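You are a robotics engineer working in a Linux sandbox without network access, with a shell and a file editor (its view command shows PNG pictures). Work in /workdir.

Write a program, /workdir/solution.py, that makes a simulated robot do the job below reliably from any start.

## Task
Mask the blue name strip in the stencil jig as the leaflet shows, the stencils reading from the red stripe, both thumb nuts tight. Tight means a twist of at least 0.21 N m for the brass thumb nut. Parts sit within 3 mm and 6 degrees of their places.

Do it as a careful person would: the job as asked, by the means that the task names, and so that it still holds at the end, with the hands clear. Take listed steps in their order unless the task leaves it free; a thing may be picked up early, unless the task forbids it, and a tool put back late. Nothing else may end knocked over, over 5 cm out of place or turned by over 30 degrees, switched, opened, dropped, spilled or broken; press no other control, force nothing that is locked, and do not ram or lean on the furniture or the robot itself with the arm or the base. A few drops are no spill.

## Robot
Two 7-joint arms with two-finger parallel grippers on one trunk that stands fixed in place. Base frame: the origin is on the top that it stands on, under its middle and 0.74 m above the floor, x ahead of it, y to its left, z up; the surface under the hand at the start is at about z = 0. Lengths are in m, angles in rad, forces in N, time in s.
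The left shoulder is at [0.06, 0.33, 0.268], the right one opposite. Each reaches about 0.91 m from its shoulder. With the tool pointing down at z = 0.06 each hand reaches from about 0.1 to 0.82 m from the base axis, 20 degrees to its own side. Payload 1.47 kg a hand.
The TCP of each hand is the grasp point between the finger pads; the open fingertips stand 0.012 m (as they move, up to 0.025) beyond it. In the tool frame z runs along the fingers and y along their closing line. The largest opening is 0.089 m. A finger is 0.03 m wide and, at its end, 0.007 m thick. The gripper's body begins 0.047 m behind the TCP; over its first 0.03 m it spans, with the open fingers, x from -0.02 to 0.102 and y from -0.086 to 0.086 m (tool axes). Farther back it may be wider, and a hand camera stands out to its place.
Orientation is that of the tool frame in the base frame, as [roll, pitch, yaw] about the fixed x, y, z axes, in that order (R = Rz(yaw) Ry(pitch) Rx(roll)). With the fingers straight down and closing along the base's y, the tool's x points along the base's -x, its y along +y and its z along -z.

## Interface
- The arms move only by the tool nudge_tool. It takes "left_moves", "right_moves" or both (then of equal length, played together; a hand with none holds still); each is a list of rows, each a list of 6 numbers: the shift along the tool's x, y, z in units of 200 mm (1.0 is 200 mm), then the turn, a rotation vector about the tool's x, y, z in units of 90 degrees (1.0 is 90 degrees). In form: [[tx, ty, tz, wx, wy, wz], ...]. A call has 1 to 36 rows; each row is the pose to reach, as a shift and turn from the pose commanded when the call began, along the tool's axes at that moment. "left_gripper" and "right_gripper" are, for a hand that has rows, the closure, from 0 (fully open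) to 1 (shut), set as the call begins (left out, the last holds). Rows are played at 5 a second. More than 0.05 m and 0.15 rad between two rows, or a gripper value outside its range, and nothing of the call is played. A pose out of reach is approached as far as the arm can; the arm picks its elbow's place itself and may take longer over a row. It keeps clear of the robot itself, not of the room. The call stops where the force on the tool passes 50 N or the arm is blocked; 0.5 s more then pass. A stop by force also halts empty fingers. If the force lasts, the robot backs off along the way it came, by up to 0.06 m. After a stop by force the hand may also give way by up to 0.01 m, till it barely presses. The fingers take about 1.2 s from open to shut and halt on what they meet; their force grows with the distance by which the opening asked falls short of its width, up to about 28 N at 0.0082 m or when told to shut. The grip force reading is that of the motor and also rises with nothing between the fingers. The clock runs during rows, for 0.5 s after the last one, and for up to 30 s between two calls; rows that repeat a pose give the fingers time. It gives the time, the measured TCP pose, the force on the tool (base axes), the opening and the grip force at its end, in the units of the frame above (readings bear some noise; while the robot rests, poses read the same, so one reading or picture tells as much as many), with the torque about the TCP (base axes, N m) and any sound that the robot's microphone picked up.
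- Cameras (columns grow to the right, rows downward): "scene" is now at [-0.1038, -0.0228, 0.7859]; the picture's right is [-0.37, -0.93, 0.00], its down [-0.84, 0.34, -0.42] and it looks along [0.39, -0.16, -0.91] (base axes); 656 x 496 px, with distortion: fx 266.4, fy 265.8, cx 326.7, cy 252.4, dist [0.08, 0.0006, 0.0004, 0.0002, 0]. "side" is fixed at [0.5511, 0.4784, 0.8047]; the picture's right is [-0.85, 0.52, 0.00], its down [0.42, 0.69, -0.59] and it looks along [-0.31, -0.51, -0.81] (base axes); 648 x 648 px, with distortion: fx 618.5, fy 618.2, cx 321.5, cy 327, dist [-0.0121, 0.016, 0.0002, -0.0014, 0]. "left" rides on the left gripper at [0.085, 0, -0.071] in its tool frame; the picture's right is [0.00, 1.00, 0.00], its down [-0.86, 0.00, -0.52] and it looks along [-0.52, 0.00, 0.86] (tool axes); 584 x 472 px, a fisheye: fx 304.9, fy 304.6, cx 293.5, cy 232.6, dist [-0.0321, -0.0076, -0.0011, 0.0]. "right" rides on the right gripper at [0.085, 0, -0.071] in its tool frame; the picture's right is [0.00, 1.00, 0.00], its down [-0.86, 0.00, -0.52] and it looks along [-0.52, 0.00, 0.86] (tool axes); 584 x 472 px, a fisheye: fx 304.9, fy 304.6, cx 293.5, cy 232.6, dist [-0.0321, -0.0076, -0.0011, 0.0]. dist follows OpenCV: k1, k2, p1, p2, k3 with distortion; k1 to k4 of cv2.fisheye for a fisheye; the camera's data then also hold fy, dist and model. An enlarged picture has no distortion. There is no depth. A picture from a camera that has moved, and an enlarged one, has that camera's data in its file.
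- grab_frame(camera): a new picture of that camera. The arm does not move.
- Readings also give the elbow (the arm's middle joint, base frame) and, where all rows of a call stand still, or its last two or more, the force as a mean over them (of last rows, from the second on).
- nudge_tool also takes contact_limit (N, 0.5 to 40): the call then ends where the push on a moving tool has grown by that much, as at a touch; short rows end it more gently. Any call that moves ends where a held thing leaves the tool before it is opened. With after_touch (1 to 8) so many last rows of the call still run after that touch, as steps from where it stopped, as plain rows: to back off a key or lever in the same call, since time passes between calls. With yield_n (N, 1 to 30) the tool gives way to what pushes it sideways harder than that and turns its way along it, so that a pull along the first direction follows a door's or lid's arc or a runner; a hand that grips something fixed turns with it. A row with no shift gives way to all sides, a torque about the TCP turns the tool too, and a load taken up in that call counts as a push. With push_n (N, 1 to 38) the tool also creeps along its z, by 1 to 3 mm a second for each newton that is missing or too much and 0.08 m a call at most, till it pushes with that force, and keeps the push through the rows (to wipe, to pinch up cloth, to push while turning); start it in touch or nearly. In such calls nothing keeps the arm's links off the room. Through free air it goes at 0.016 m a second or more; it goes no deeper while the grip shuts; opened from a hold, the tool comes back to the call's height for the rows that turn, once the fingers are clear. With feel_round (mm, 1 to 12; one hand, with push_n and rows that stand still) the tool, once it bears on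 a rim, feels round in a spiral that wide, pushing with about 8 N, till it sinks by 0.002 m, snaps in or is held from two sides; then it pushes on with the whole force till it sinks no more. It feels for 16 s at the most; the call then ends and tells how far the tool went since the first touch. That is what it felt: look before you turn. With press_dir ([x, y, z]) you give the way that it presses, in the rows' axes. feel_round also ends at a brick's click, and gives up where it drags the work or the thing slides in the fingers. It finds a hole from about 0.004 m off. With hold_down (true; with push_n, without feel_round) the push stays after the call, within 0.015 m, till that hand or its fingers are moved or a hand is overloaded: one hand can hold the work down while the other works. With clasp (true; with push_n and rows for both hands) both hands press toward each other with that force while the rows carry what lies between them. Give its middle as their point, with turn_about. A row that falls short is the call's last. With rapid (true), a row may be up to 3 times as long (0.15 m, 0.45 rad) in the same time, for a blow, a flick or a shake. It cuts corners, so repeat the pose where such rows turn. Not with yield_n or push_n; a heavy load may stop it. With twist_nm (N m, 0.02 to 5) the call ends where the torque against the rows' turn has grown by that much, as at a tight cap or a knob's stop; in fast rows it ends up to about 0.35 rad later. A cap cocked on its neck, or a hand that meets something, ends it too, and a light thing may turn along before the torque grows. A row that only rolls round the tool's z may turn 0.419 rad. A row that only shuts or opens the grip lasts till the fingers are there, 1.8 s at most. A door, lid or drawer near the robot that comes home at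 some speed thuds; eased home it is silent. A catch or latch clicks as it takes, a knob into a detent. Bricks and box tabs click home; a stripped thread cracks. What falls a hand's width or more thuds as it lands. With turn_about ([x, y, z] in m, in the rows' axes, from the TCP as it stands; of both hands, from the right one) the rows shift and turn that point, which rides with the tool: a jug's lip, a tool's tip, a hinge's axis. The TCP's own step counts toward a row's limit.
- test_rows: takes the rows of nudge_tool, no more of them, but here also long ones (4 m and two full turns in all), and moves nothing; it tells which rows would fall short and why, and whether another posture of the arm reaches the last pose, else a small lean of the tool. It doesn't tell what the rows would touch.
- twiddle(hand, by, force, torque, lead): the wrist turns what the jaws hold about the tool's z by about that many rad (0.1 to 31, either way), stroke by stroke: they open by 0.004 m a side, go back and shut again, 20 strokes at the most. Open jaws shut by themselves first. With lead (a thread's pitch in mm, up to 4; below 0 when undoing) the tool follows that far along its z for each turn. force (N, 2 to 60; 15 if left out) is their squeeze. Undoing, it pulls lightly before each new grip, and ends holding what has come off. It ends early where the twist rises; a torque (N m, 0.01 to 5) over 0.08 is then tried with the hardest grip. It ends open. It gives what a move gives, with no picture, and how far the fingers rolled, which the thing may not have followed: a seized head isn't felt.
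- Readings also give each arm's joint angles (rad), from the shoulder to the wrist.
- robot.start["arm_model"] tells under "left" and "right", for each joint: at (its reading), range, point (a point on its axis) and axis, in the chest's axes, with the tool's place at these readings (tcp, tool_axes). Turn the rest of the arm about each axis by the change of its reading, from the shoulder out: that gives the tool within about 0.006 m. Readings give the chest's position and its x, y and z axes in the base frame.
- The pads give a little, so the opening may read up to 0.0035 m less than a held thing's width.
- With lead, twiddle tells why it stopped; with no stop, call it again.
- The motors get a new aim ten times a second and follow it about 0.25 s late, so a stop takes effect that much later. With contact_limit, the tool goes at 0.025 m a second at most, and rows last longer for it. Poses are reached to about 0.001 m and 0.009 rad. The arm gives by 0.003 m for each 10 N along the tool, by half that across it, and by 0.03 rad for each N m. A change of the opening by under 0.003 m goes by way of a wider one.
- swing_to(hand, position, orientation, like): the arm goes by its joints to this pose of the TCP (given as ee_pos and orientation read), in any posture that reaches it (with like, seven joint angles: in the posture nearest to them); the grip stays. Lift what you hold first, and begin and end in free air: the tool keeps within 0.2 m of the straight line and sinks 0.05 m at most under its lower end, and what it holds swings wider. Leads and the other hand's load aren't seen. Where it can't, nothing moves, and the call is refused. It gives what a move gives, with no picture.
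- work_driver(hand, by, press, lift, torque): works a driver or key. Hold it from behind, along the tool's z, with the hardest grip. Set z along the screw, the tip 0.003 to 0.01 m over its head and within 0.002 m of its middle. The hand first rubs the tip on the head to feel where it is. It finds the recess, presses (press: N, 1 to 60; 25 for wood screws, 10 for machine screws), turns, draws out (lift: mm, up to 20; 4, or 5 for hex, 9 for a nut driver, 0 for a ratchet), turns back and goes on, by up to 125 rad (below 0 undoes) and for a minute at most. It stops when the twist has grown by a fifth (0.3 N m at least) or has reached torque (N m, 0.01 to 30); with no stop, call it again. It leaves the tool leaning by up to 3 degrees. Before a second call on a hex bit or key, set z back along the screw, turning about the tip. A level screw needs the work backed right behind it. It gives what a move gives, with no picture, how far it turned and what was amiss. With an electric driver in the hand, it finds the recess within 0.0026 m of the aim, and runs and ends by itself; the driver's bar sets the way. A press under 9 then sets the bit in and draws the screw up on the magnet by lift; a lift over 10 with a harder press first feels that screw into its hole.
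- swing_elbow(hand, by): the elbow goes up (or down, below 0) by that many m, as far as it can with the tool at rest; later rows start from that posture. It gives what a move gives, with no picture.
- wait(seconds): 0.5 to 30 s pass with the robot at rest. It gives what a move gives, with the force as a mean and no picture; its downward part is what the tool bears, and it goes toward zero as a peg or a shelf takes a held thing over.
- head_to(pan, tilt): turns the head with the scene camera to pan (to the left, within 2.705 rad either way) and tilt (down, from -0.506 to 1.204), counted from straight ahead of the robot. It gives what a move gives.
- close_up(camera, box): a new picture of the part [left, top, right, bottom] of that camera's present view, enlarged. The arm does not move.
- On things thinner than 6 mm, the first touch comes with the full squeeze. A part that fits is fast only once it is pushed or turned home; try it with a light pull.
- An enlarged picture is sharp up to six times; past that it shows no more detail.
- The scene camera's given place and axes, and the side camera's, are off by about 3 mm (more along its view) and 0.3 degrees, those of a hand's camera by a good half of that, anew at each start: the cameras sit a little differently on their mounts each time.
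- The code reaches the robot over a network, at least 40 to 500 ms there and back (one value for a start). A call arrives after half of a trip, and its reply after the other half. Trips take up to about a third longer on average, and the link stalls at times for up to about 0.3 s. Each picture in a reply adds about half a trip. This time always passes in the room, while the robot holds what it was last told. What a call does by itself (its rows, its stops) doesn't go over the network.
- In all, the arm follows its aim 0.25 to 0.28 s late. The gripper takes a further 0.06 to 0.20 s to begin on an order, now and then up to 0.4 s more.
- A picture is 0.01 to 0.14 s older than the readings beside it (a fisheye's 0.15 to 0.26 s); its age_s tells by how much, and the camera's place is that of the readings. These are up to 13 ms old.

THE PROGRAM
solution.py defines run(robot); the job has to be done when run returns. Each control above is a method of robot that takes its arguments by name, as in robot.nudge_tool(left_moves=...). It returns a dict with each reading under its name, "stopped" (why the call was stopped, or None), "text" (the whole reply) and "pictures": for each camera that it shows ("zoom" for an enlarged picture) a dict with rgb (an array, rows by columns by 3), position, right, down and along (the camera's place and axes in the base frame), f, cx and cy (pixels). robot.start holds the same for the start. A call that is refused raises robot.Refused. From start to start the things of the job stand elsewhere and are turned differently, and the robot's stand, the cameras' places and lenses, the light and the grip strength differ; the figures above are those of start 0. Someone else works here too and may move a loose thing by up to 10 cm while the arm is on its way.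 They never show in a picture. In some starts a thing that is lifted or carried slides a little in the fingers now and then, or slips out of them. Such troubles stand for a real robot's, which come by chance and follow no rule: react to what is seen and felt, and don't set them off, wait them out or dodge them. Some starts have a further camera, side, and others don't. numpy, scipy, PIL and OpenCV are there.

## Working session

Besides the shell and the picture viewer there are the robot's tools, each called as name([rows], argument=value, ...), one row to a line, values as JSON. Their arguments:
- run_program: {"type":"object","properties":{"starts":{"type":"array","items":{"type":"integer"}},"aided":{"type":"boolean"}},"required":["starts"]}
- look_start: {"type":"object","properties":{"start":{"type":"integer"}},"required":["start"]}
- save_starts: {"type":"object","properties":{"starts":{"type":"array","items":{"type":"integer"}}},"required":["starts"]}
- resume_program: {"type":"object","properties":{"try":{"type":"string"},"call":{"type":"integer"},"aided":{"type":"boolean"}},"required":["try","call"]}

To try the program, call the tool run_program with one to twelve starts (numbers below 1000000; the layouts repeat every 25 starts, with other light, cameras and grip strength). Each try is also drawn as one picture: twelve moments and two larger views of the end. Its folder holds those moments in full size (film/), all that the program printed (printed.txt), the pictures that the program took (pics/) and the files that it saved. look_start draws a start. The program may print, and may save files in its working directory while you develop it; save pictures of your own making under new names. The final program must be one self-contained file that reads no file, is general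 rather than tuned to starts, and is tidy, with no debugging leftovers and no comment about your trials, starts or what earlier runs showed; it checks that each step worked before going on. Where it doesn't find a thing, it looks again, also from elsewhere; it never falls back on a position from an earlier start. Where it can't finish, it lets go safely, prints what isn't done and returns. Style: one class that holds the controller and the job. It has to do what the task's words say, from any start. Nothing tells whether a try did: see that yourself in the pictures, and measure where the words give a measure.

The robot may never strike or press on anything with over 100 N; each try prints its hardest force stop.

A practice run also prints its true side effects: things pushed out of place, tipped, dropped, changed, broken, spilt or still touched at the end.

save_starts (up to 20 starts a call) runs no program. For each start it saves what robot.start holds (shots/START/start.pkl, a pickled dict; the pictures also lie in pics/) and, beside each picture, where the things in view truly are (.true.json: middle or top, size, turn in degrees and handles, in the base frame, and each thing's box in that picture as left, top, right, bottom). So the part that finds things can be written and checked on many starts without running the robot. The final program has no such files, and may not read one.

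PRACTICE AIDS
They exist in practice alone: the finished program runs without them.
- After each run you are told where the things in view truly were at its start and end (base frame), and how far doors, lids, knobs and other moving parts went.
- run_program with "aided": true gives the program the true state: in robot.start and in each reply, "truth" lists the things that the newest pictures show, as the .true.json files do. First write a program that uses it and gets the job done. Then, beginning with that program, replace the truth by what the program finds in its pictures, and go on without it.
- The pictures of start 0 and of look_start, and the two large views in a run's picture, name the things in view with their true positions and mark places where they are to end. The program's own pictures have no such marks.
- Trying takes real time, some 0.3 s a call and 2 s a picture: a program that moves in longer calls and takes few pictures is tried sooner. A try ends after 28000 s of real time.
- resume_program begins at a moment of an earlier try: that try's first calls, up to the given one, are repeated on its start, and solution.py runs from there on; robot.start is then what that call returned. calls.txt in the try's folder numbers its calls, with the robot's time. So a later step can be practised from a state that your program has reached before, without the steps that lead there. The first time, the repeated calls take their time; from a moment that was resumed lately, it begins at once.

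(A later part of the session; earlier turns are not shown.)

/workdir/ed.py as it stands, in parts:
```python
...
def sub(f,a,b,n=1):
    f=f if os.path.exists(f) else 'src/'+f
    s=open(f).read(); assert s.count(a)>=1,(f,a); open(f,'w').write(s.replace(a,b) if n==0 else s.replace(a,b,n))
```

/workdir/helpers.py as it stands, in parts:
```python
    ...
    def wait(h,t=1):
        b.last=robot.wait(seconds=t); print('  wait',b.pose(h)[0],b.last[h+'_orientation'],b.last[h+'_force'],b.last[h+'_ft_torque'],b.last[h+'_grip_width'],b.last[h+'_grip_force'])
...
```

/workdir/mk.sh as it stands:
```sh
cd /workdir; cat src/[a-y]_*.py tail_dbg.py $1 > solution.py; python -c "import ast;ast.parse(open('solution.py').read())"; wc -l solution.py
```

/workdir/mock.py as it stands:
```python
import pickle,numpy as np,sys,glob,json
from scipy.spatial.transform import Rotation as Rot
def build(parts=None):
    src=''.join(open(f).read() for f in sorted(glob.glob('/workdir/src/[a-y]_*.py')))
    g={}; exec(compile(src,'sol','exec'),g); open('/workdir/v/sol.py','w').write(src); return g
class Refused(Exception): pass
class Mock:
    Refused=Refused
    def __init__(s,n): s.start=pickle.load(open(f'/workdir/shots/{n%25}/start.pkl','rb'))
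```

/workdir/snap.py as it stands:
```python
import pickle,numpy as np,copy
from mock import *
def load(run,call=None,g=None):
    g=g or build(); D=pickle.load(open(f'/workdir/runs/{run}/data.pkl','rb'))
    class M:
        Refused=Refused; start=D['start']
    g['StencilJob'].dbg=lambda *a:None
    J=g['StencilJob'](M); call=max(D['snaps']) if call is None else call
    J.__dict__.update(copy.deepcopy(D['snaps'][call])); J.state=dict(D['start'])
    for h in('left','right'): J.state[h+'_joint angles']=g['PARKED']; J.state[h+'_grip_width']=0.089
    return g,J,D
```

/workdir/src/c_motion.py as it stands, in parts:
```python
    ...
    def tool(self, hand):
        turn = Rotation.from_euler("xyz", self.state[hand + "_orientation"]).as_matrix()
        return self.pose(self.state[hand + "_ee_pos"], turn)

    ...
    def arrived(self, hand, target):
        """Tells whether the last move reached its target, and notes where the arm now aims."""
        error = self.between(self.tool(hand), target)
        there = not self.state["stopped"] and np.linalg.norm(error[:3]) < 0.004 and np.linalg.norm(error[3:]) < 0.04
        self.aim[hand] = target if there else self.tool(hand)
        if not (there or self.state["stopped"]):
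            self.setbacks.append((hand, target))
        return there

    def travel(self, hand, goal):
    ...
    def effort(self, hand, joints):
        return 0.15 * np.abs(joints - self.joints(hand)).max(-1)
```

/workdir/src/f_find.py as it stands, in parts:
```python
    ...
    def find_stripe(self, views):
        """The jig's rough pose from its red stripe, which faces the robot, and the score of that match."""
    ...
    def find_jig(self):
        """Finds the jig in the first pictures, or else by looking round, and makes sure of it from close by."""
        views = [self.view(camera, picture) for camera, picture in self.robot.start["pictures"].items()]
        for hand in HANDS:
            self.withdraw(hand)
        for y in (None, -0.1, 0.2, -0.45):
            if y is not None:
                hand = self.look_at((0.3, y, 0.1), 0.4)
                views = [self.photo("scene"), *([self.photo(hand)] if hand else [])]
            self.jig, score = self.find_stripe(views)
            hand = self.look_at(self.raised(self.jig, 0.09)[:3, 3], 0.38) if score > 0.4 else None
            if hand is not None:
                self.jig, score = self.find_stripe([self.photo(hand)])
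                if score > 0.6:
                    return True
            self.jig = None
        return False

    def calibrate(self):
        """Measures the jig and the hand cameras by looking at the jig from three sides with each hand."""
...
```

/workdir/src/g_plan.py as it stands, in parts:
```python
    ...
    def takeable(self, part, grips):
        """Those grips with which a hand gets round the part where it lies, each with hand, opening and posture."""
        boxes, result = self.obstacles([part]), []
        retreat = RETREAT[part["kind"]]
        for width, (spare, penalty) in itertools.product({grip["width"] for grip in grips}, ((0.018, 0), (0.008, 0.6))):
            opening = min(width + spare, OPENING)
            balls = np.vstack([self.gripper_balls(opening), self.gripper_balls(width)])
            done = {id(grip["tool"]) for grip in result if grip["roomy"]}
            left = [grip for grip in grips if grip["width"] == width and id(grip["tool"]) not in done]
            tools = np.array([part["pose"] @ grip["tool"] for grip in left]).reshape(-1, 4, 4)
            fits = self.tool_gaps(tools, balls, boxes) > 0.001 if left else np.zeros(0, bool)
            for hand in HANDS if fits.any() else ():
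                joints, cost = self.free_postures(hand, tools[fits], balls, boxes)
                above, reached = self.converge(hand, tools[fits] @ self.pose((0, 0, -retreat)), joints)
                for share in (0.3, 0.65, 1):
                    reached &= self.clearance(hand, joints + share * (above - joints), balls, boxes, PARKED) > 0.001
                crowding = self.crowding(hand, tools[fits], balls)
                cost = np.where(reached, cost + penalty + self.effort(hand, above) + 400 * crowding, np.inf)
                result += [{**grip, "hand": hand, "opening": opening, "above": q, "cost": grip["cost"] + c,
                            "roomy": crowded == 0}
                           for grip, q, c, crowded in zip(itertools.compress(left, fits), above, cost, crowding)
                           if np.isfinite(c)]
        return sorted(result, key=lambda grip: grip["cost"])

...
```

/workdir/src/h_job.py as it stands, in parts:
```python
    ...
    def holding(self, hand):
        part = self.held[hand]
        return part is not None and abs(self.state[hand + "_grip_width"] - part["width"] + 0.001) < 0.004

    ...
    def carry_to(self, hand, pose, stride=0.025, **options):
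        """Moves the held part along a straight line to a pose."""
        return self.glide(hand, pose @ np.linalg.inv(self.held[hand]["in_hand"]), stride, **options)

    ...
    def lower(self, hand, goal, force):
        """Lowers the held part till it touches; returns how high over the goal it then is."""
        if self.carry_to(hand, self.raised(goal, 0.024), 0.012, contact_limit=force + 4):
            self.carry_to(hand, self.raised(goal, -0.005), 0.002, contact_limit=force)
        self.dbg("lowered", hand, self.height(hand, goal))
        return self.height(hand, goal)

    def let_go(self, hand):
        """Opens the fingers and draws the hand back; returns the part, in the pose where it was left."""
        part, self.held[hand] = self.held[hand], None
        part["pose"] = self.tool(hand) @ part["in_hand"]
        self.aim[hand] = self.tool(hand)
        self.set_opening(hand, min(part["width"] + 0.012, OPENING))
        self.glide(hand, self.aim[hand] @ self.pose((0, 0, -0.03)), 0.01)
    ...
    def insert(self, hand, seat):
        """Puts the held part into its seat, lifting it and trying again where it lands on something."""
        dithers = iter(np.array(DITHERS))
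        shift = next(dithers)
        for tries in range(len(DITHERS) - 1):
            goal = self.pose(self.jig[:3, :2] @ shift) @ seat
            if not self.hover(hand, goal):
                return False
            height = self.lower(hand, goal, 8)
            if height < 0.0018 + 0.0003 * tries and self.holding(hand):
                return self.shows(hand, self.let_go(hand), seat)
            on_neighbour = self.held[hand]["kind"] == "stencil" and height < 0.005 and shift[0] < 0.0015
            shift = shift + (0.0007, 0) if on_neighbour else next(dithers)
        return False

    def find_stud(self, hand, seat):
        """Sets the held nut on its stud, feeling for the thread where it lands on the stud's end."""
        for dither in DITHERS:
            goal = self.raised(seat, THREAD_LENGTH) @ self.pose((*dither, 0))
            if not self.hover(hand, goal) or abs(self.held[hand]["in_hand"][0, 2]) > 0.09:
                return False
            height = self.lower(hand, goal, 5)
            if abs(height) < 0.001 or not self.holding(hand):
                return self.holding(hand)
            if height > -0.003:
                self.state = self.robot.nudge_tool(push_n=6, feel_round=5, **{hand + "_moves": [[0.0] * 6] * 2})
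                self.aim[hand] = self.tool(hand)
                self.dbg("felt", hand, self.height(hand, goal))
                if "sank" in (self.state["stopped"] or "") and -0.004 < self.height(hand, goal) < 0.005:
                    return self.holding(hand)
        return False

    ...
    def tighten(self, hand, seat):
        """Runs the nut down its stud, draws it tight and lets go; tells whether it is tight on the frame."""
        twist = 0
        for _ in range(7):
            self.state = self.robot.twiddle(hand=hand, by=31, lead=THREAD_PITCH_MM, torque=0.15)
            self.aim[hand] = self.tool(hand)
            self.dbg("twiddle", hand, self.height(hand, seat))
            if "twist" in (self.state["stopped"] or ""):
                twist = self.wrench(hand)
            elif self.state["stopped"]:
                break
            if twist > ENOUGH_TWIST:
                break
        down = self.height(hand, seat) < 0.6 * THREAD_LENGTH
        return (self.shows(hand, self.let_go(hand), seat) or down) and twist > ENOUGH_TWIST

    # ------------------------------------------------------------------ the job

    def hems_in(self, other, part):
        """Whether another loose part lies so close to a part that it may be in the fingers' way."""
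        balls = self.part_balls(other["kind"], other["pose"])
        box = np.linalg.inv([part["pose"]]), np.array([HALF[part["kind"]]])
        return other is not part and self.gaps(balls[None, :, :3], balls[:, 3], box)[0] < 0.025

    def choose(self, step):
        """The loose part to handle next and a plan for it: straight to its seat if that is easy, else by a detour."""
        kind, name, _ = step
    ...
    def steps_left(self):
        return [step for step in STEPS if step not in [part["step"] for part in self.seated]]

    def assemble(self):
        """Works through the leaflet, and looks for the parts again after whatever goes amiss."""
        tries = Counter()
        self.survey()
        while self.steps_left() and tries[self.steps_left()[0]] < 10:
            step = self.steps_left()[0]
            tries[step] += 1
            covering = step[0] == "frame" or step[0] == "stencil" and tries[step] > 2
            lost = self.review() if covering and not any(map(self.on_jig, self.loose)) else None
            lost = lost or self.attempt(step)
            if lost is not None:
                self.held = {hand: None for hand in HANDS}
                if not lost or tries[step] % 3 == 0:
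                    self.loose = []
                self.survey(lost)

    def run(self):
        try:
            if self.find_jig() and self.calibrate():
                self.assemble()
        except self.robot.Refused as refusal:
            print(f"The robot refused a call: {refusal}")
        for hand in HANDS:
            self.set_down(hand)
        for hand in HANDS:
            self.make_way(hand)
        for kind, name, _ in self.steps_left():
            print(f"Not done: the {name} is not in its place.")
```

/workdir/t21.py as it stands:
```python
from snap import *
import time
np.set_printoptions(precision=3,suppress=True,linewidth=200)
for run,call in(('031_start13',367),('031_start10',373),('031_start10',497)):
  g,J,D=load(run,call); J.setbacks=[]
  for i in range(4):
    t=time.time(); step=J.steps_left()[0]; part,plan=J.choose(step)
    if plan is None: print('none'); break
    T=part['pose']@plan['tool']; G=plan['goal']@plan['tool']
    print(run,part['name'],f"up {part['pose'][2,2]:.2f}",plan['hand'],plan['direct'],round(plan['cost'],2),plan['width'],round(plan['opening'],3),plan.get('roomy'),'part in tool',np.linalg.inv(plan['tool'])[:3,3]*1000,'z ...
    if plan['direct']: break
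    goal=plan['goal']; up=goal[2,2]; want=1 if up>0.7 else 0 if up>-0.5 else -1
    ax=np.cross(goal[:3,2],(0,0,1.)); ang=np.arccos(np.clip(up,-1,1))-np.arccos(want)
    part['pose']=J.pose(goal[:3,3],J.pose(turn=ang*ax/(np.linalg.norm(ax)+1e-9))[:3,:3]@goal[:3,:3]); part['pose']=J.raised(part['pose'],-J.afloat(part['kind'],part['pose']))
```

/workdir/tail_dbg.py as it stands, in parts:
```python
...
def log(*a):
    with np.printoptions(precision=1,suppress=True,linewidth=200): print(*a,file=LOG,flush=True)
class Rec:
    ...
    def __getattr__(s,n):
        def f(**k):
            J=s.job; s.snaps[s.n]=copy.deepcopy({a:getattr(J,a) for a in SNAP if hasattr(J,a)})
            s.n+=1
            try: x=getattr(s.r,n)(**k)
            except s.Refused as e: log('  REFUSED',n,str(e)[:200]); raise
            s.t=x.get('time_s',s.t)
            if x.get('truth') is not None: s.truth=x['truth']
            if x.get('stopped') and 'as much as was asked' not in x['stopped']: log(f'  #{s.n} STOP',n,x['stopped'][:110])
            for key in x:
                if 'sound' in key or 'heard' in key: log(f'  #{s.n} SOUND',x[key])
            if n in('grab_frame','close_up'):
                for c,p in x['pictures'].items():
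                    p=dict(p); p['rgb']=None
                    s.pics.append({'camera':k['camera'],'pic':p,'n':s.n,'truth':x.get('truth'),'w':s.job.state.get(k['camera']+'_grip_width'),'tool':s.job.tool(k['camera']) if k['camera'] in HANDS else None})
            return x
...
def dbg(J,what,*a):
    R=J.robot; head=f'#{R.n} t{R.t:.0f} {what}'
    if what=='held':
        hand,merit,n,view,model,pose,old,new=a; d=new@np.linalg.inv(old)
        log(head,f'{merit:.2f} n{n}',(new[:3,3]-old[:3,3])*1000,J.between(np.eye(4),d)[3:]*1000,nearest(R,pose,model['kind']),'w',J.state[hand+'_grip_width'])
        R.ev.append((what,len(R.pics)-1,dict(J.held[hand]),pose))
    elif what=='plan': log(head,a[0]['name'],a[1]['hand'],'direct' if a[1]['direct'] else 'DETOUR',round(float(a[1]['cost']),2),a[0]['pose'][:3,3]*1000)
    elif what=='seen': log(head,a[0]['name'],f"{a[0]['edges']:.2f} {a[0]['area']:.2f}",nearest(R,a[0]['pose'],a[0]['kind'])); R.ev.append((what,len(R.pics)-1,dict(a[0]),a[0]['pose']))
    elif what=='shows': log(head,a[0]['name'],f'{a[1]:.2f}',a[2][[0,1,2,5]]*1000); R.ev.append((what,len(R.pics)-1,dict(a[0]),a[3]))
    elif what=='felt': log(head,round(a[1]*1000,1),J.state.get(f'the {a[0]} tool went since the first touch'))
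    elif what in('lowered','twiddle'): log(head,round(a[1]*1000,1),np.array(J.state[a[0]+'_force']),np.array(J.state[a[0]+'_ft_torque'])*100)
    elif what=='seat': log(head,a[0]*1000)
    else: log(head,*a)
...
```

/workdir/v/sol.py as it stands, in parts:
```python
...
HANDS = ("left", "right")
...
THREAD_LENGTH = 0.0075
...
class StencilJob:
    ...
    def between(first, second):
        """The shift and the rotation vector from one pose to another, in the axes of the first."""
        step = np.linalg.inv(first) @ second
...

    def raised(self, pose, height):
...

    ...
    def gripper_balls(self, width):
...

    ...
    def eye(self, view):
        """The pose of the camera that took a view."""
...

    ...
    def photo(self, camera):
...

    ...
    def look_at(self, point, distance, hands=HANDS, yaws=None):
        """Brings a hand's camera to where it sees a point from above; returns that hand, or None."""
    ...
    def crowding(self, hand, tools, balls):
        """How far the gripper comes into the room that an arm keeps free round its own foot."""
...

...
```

```bash
cd /workdir; cat runs/036_start18/log.txt
```

```text
mode 0
[[0.39, 0.39, 0.38], [0.37, 0.35, 0.42], [0.34, 0.6, 0.58], [0.51, 0.54, 0.34], [0.4, 0.37, 0.87], [0.35, 0.34, 0.84]]
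[[0.8, 0.6, 0.9], [0.7, 0.7, 0.7], [0.9, 1.1, 1.2], [1.2, 1.6, 0.8], [0.8, 0.6, 3.0], [0.8, 0.6, 3.0]]
[[ 0.4  0.2 -0.2  0.2 -0.3  0.4 -0.1 -0.4  0.3  0.6  0.3  0.5]
 [ 0.   0.1 -0.4  0.7  0.2  0.4 -0.2 -0.3 -0.1  0.6 -0.1  0.6]
 [-0.5  0.4  0.1  0.  -0.1  0.3 -0.2 -0.5  0.   0.4  0.1  0.2]
 [ 0.2  0.3  0.3  0.1 -0.9  0.1  0.2 -0.2 -0.6 -0.2 -0.5 -0.3]
 [-0.5 -0.1  0.3 -0.5 -0.4 -0.2 -0.5  0.2  0.   0.1  0.  -0. ]
 [-0.8  0.3 -0.4  0.1 -0.1 -0.7  0.   0.3  0.   0.3  0.1  0.2]]
mode 1
[[0.25, 0.46, 0.31], [0.42, 0.66, 0.5], [0.55, 0.42, 0.63], [0.46, 0.46, 0.61], [0.5, 0.5, 0.48], [0.48, 0.41, 0.51]]
[[0.4, 0.8, 0.9], [0.9, 1.5, 1.2], [1.2, 0.7, 1.4], [1.0, 1.2, 1.2], [0.9, 1.2, 0.8], [0.8, 0.8, 0.9]]
[[ 0.3  0.7  0.1 -0.5  0.3 -0.6 -0.4 -0.1  0.5  0.3  0.6  0.3]
 [-0.2  0.7 -0.2 -0.6  0.4  0.1 -0.1 -0.1  0.1 -0.4  0.2 -0.5]
 [ 0.3  0.1 -0.4 -0.1  0.6  0.1 -0.2 -0.1 -0.2 -0.  -0.2 -0.1]
 [ 0.2 -0.5  0.1  0.1 -0.2  0.5 -0.2 -0.1 -0.1  0.2 -0.1  0.2]
 [-0.1 -0.8  0.2  0.4 -0.5  0.2 -0.   0.7  0.1 -0.9  0.3 -0.8]
 [ 0.4  0.4 -0.1 -1.5 -0.2  0.5 -0.2  0.5  0.5  0.5  0.6  0.5]]
```

```bash
cd /workdir; sed -n '/#315 /,/#420 /p' runs/034_start13/log.txt | cut -c1-130; cat > t36.py <<'EOF'
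from snap import *
np.set_printoptions(precision=3,suppress=True,linewidth=200)
for run in('034_start13','034_start38'):
  g,J,D=load(run)
  for what,i,part,pose in D['ev']:
    if what=='shows' and np.linalg.norm(pose[:2,3]-(0.141,-0.27))<0.02:
        p=D['pics'][i]; T=p['tool']@J.pose((0,0,0.04)); b=J.gripper_balls(p['w'])
        print(run,p['n'],p['camera'],p['w'],T[:3,2],T[:3,0],J.crowding(p['camera'],T[None],b)*1000,J.crowding(p['camera'],T[None],b[-7:])*1000,(np.linalg.inv(T)@pose)[:3,3]*1000)
EOF
python t36.py
```

```text
#315 t655 shows nut 0.62 [-1.2 -1.5  0.2 22.4]
#315 t655 attempt nut ok
#315 t655 plan nut right DETOUR 11.26 [ 140.6 -270.6   14.3]
#318 t661 seen nut 0.85 0.98 err [ 0.2  0.3 -0.6] brass tilt 90/90
#318 t661 plan nut right DETOUR 10.31 [ 141.2 -269.7   14.4]
#322 t669 shows nut 0.85 [ 0.1 -0.3 -0.   0.1]
#323 t671 arrived short [-0.  1. 20.  4.  4. -0.] []
#325 t674 grasp FAILED
#325 t674 attempt nut [[0.141, -0.27, 0.014]]
#330 t679 scan right known 10 doubtful []
#330 t679 survey nut:0.80/0.89
#330 t679 plan nut right DETOUR 13.6 [ 141.  -270.9   14.4]
#333 t686 seen nut 0.86 0.91 err [ 0.1 -1.1 -0.6] brass tilt 91/90
#333 t686 plan nut right DETOUR 13.44 [ 141.1 -271.1   14.4]
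#337 t695 shows nut 0.80 [ 0.1 -1.2 -2.6  0.1]
#338 t697 arrived short [-0.  1. 19.  1.  1. -0.] []
#340 t699 grasp FAILED
#340 t699 attempt nut [[0.141, -0.271, 0.014]]
#345 t704 scan right known 10 doubtful []
#345 t704 survey nut:0.81/0.89
#345 t704 plan nut right DETOUR 13.93 [ 141.3 -270.9   14.4]
#348 t712 seen nut 0.87 0.98 err [ 0.3 -0.1 -0.8] brass tilt 90/90
#348 t712 plan nut right DETOUR 13.33 [ 141.3 -270.1   14.2]
#352 t719 shows nut 0.81 [ 0.4 -0.4 -0.1  0. ]
#353 t722 arrived short [ 0.  1. 20.  2.  0. -0.] []
#355 t724 grasp FAILED
#355 t724 attempt nut [[0.141, -0.27, 0.014]]
#360 t730 scan right known 10 doubtful []
#360 t730 survey nut:0.79/0.89
#360 t730 plan nut right DETOUR 15.03 [ 141.  -270.6   14.4]
#363 t739 seen nut 0.90 0.99 err [-1.  -0.  -0.6] brass tilt 90/90
#363 t739 plan nut right DETOUR 14.65 [ 140.  -270.    14.4]
#367 t747 shows nut 0.88 [-0.3 -0.1  0.   0.1]
#370 t753 lifted [-0.2, 0.6, -0.2] 27.7
#373 t756 held 0.76 n18 [-1.1  0.8 -0. ] [ 6.8  8.7 -0.3] err [-1.3 -0.   0.7] brass tilt 90/90 w 0.0166
#375 t761 lowered 1.6 [-0.2  0.4  0.9] [ 0. -2. -3.]
#379 t765 attempt nut ok
#379 t765 plan nut left DETOUR 2.98 [ 381.6 -311.3   23.2]
#383 t780 swing POSTURE left [0.2, 0.0, 0.0, 1.2, 0.0, 1.94, -0.92] got [-0.09, -0.0, 0.29, 1.21, 0.0, 1.94, -0.92]
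#383 t780 swing POSTURE left [0.2, 0.0, 0.0, 1.2, 0.0, 1.94, -0.92] got [-0.09, -0.0, 0.29, 1.21, 0.0, 1.94, -0.92]
#385 t783 seen nut 0.86 0.96 err [ 2.1 -1.3 -0.5] brass tilt 90/90
#385 t783 plan nut left DETOUR 2.43 [ 385.1 -312.3   23.5]
#389 t791 shows nut 0.62 [ 0.6 -1.1  3.5  0.2]
#391 t794 grasp FAILED
#391 t794 attempt nut [[0.385, -0.312, 0.023]]
#398 t808 scan right known 10 doubtful []
#398 t808 survey nut:0.77/0.90
#398 t808 plan nut left DETOUR 3.25 [ 382.3 -312.3   23.5]
#402 t821 swing POSTURE left [0.2, 0.0, 0.0, 1.2, 0.0, 1.94, 0.65] got [-0.05, -0.0, 0.25, 1.2, -0.0, 1.94, 0.65]
#402 t821 swing POSTURE left [0.2, 0.0, 0.0, 1.2, 0.0, 1.94, 0.65] got [-0.05, -0.0, 0.25, 1.2, -0.0, 1.94, 0.65]
#404 t824 seen nut 0.71 0.97 err [-1.2 -0.1 -0.4] brass tilt 87/90
#404 t824 plan nut left DETOUR 2.46 [ 381.8 -311.1   23.6]
#408 t831 shows nut 0.59 [-0.5 -0.1  0.2  0.4]
#411 t837 lifted [-0.4, 1.0, -1.2] 27.7
#414 t840 held 0.73 n18 [ 1.   0.2 -0.1] [14.  54.9 -5.4] err [-0.4  0.3 -0.2] brass tilt 38/37 w 0.0297
#416 t846 lowered -0.0 [-0.3 -0.2  0.7] [3. 2. 0.]
#420 t850 attempt nut ok
034_start13 322 right 0.0251 [ 0.037 -0.437 -0.899] [-0.072  0.896 -0.439] [5.649] [0.] [ 5.903  0.351 29.227]
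034_start13 337 right 0.0484 [-0.563 -0.049 -0.825] [ 0.822  0.071 -0.565] [7.218] [0.] [ 3.789  0.844 16.02 ]
034_start13 352 right 0.025 [ 0.03  -0.434 -0.9  ] [-0.07   0.898 -0.435] [6.849] [0.] [ 6.923  1.13  28.549]
034_start13 367 right 0.0246 [ 0.05  -0.564 -0.824] [ 0.071 -0.821  0.566] [2.134] [0.] [-1.159  0.264 28.646]
034_start38 329 right 0.0246 [ 0.033 -0.431 -0.902] [-0.072  0.899 -0.432] [5.97] [0.] [ 7.28   0.428 29.239]
034_start38 344 right 0.0481 [-0.566 -0.051 -0.823] [ 0.82   0.073 -0.568] [8.051] [0.] [ 4.172 -1.479 17.054]
034_start38 359 right 0.0256 [ 0.039 -0.433 -0.9  ] [-0.074  0.897 -0.435] [5.973] [0.] [ 6.324  0.514 29.077]
034_start38 374 right 0.0244 [ 0.051 -0.563 -0.825] [ 0.067 -0.822  0.565] [2.324] [0.] [-0.7   -0.402 28.074]
034_start38 395 right 0.0253 [ 0.052 -0.564 -0.824] [ 0.078 -0.821  0.566] [1.063] [0.] [ 0.062 -0.547 28.442]
```

```bash
cd /workdir; cp -r src src_bak_034; cat > /tmp/e.py <<'EOF'
from ed import sub
sub('g_plan.py','''                cost = np.where(reached, cost + penalty + self.effort(hand, above) + 400 * crowding, np.inf)
''','''                cost += penalty + self.effort(hand, above) + 400 * crowding + 10 * (crowding > 0.004)
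                cost[~reached] = np.inf
''')
sub('f_find.py','''        """Finds the jig in the first pictures, or else by looking round, and makes sure of it from close by."""''',
'''        """Finds the jig in the first pictures, or else by looking round, and measures it from close by."""''')
sub('f_find.py','''            hand = self.look_at(self.raised(self.jig, 0.09)[:3, 3], 0.38) if score > 0.4 else None
            if hand is not None:
                self.jig, score = self.find_stripe([self.photo(hand)])
                if score > 0.6:
                    return True
            self.jig = None
''','''            rough = self.raised(self.jig, 0.09)[:3, 3]
            hand = self.look_at(rough, 0.38) if score > 0.3 else None
            if hand is not None:
                self.jig, score = self.find_stripe([self.photo(hand)])
                agreed = np.linalg.norm(self.jig[:2, 3] - rough[:2]) < 0.025
                if (agreed or score > 0.5) and self.calibrate():
                    return True
            self.jig, self.mount = None, {hand: np.eye(4) for hand in HANDS}
''')
sub('h_job.py','if self.find_jig() and self.calibrate():','if self.find_jig():')
sub('c_motion.py','''        error = self.between(self.tool(hand), target)
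        there = not self.state["stopped"] and np.linalg.norm(error[:3]) < 0.004 and np.linalg.norm(error[3:]) < 0.04
        self.aim[hand] = target if there else self.tool(hand)
        if not (there or self.state["stopped"]):
            self.setbacks.append((hand, target))
        return there
''','''        if self.state["stopped"]:
            self.settle(hand)
            return False
        off, askew = np.linalg.norm(self.between(self.tool(hand), target).reshape(2, 3), axis=1)
        self.aim[hand] = target if off < 0.0014 and askew < 0.02 else self.tool(hand)
        if off > 0.004 or askew > 0.04:
            self.setbacks.append((hand, target))
            return False
        return True

    def settle(self, hand):
        """Lets an arm that was stopped come to rest, since it may still be giving way."""
        self.dbg("settle", hand, self.tool(hand))
        self.state = {**self.robot.wait(seconds=0.5), "stopped": self.state["stopped"]}
        self.aim[hand] = self.tool(hand)
        self.dbg("settled", hand, self.tool(hand))
''')
sub('h_job.py','''        """Lowers the held part till it touches; returns how high over the goal it then is."""
        if self.carry_to(hand, self.raised(goal, 0.024), 0.012, contact_limit=force + 4):
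            self.carry_to(hand, self.raised(goal, -0.005), 0.002, contact_limit=force)
        self.dbg("lowered", hand, self.height(hand, goal))
        return self.height(hand, goal)
''','''        """Lowers the held part till it touches; returns how high over the goal it then is."""
        if self.carry_to(hand, self.raised(goal, 0.024), 0.012, contact_limit=force + 4):
            self.carry_to(hand, self.raised(goal, -0.005), 0.002, contact_limit=force)
        self.dbg("lowered", hand, self.height(hand, goal))
        return self.height(hand, goal)

    def press(self, hand, **options):
        """Presses the held part straight down, with the tool's own feel for force."""
        down = -self.aim[hand][2, :3]
        self.state = self.robot.nudge_tool(press_dir=down.tolist(), **options, **{hand + "_moves": [[0.0] * 6] * 2})
        self.aim[hand] = self.tool(hand)
''')
sub('h_job.py','''            height = self.lower(hand, goal, 8)
            if height < 0.0018''','''            height = self.lower(hand, goal, 8)
            if 0.001 < height < 0.005 and self.holding(hand):
                self.press(hand, push_n=4)
                height = self.height(hand, goal)
                self.dbg("felt", hand, height)
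            if height < 0.0018''')
sub('h_job.py','''            height = self.lower(hand, goal, 5)
            if abs(height) < 0.001 or not self.holding(hand):
                return self.holding(hand)
            if height > -0.003:
                self.state = self.robot.nudge_tool(push_n=6, feel_round=5, **{hand + "_moves": [[0.0] * 6] * 2})
                self.aim[hand] = self.tool(hand)
                self.dbg("felt", hand, self.height(hand, goal))
''','''            if self.lower(hand, goal, 5) > -0.003 and self.holding(hand):
                self.press(hand, push_n=6, feel_round=5)
                self.dbg("felt", hand, self.height(hand, goal))
''')
sub('h_job.py','''            elif self.state["stopped"]:
                break
''','''            elif self.state["stopped"] or self.height(hand, seat) > THREAD_LENGTH + 0.004:
                break
''')
sub('h_job.py','tries[self.steps_left()[0]] < 10','tries[self.steps_left()[0]] < 15')
EOF
PYTHONPATH=/workdir python /tmp/e.py
python - <<'EOF'
s=open('tail_dbg.py').read()
s=s.replace("    elif what=='seat':","    elif what=='settle': J._before=a[1]\n    elif what=='settled':\n        d=(a[1]-J._before)[:3,3]*1000\n        if np.linalg.norm(d)>0.3: log(head,d)\n    elif what=='seat':")
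s=s.replace("""log(head,round(a[1]*1000,1),J.state.get(f'the {a[0]} tool went since the first touch'))""","""log(head,round(a[1]*1000,1),J.state.get(f'the {a[0]} tool went since the first touch'),np.array(J.state[a[0]+'_force']))""")
s=s.replace("if x.get('stopped') and 'as much as was asked' not in x['stopped']:","if x.get('stopped') and 'as much as was asked' not in x['stopped'] and 'it sank' not in x['stopped']:")
open('tail_dbg.py','w').write(s)
EOF
sh mk.sh; python t21.py | cut -c1-200 | head -4; sed -n '/def find_stud/,/def wrench/p' src/h_job.py
```

```text
1649 solution.py
031_start13 nut up -0.01 right False 13.7 0.017 0.025 False part in tool [-0.    -0.    28.998] z [ 0.064 -0.561 -0.825] -> -0.83 goal [0.3   0.06  0.023] up 0.00 4.9
031_start13 nut up 0.00 right False 2.68 0.03 0.048 True part in tool [-2.063 -0.    22.083] z [-0.565 -0.009 -0.825] -> -0.78 goal [0.25 0.06 0.02] up 0.96 4.7
031_start13 nut up 1.00 left True 0.66 0.03 0.048 True part in tool [-0.     0.    22.172] z [ 0.  0. -1.] -> -1.0 goal [ 0.146 -0.     0.061] up 1.00 0.6
031_start10 nut up -1.00 right False 6.55 0.03 0.048 True part in tool [ 4.929 -0.    20.913] z [-0.022  0.434 -0.9  ] -> -0.62 goal [0.3   0.06  0.028] up -0.23 1.6
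    def find_stud(self, hand, seat):
        """Sets the held nut on its stud, feeling for the thread where it lands on the stud's end."""
        for dither in DITHERS:
            goal = self.raised(seat, THREAD_LENGTH) @ self.pose((*dither, 0))
            if not self.hover(hand, goal) or abs(self.held[hand]["in_hand"][0, 2]) > 0.09:
                return False
            if self.lower(hand, goal, 5) > -0.003 and self.holding(hand):
                self.press(hand, push_n=6, feel_round=5)
                self.dbg("felt", hand, self.height(hand, goal))
                if "sank" in (self.state["stopped"] or "") and -0.004 < self.height(hand, goal) < 0.005:
                    return self.holding(hand)
        return False

    def wrench(self, hand):
```

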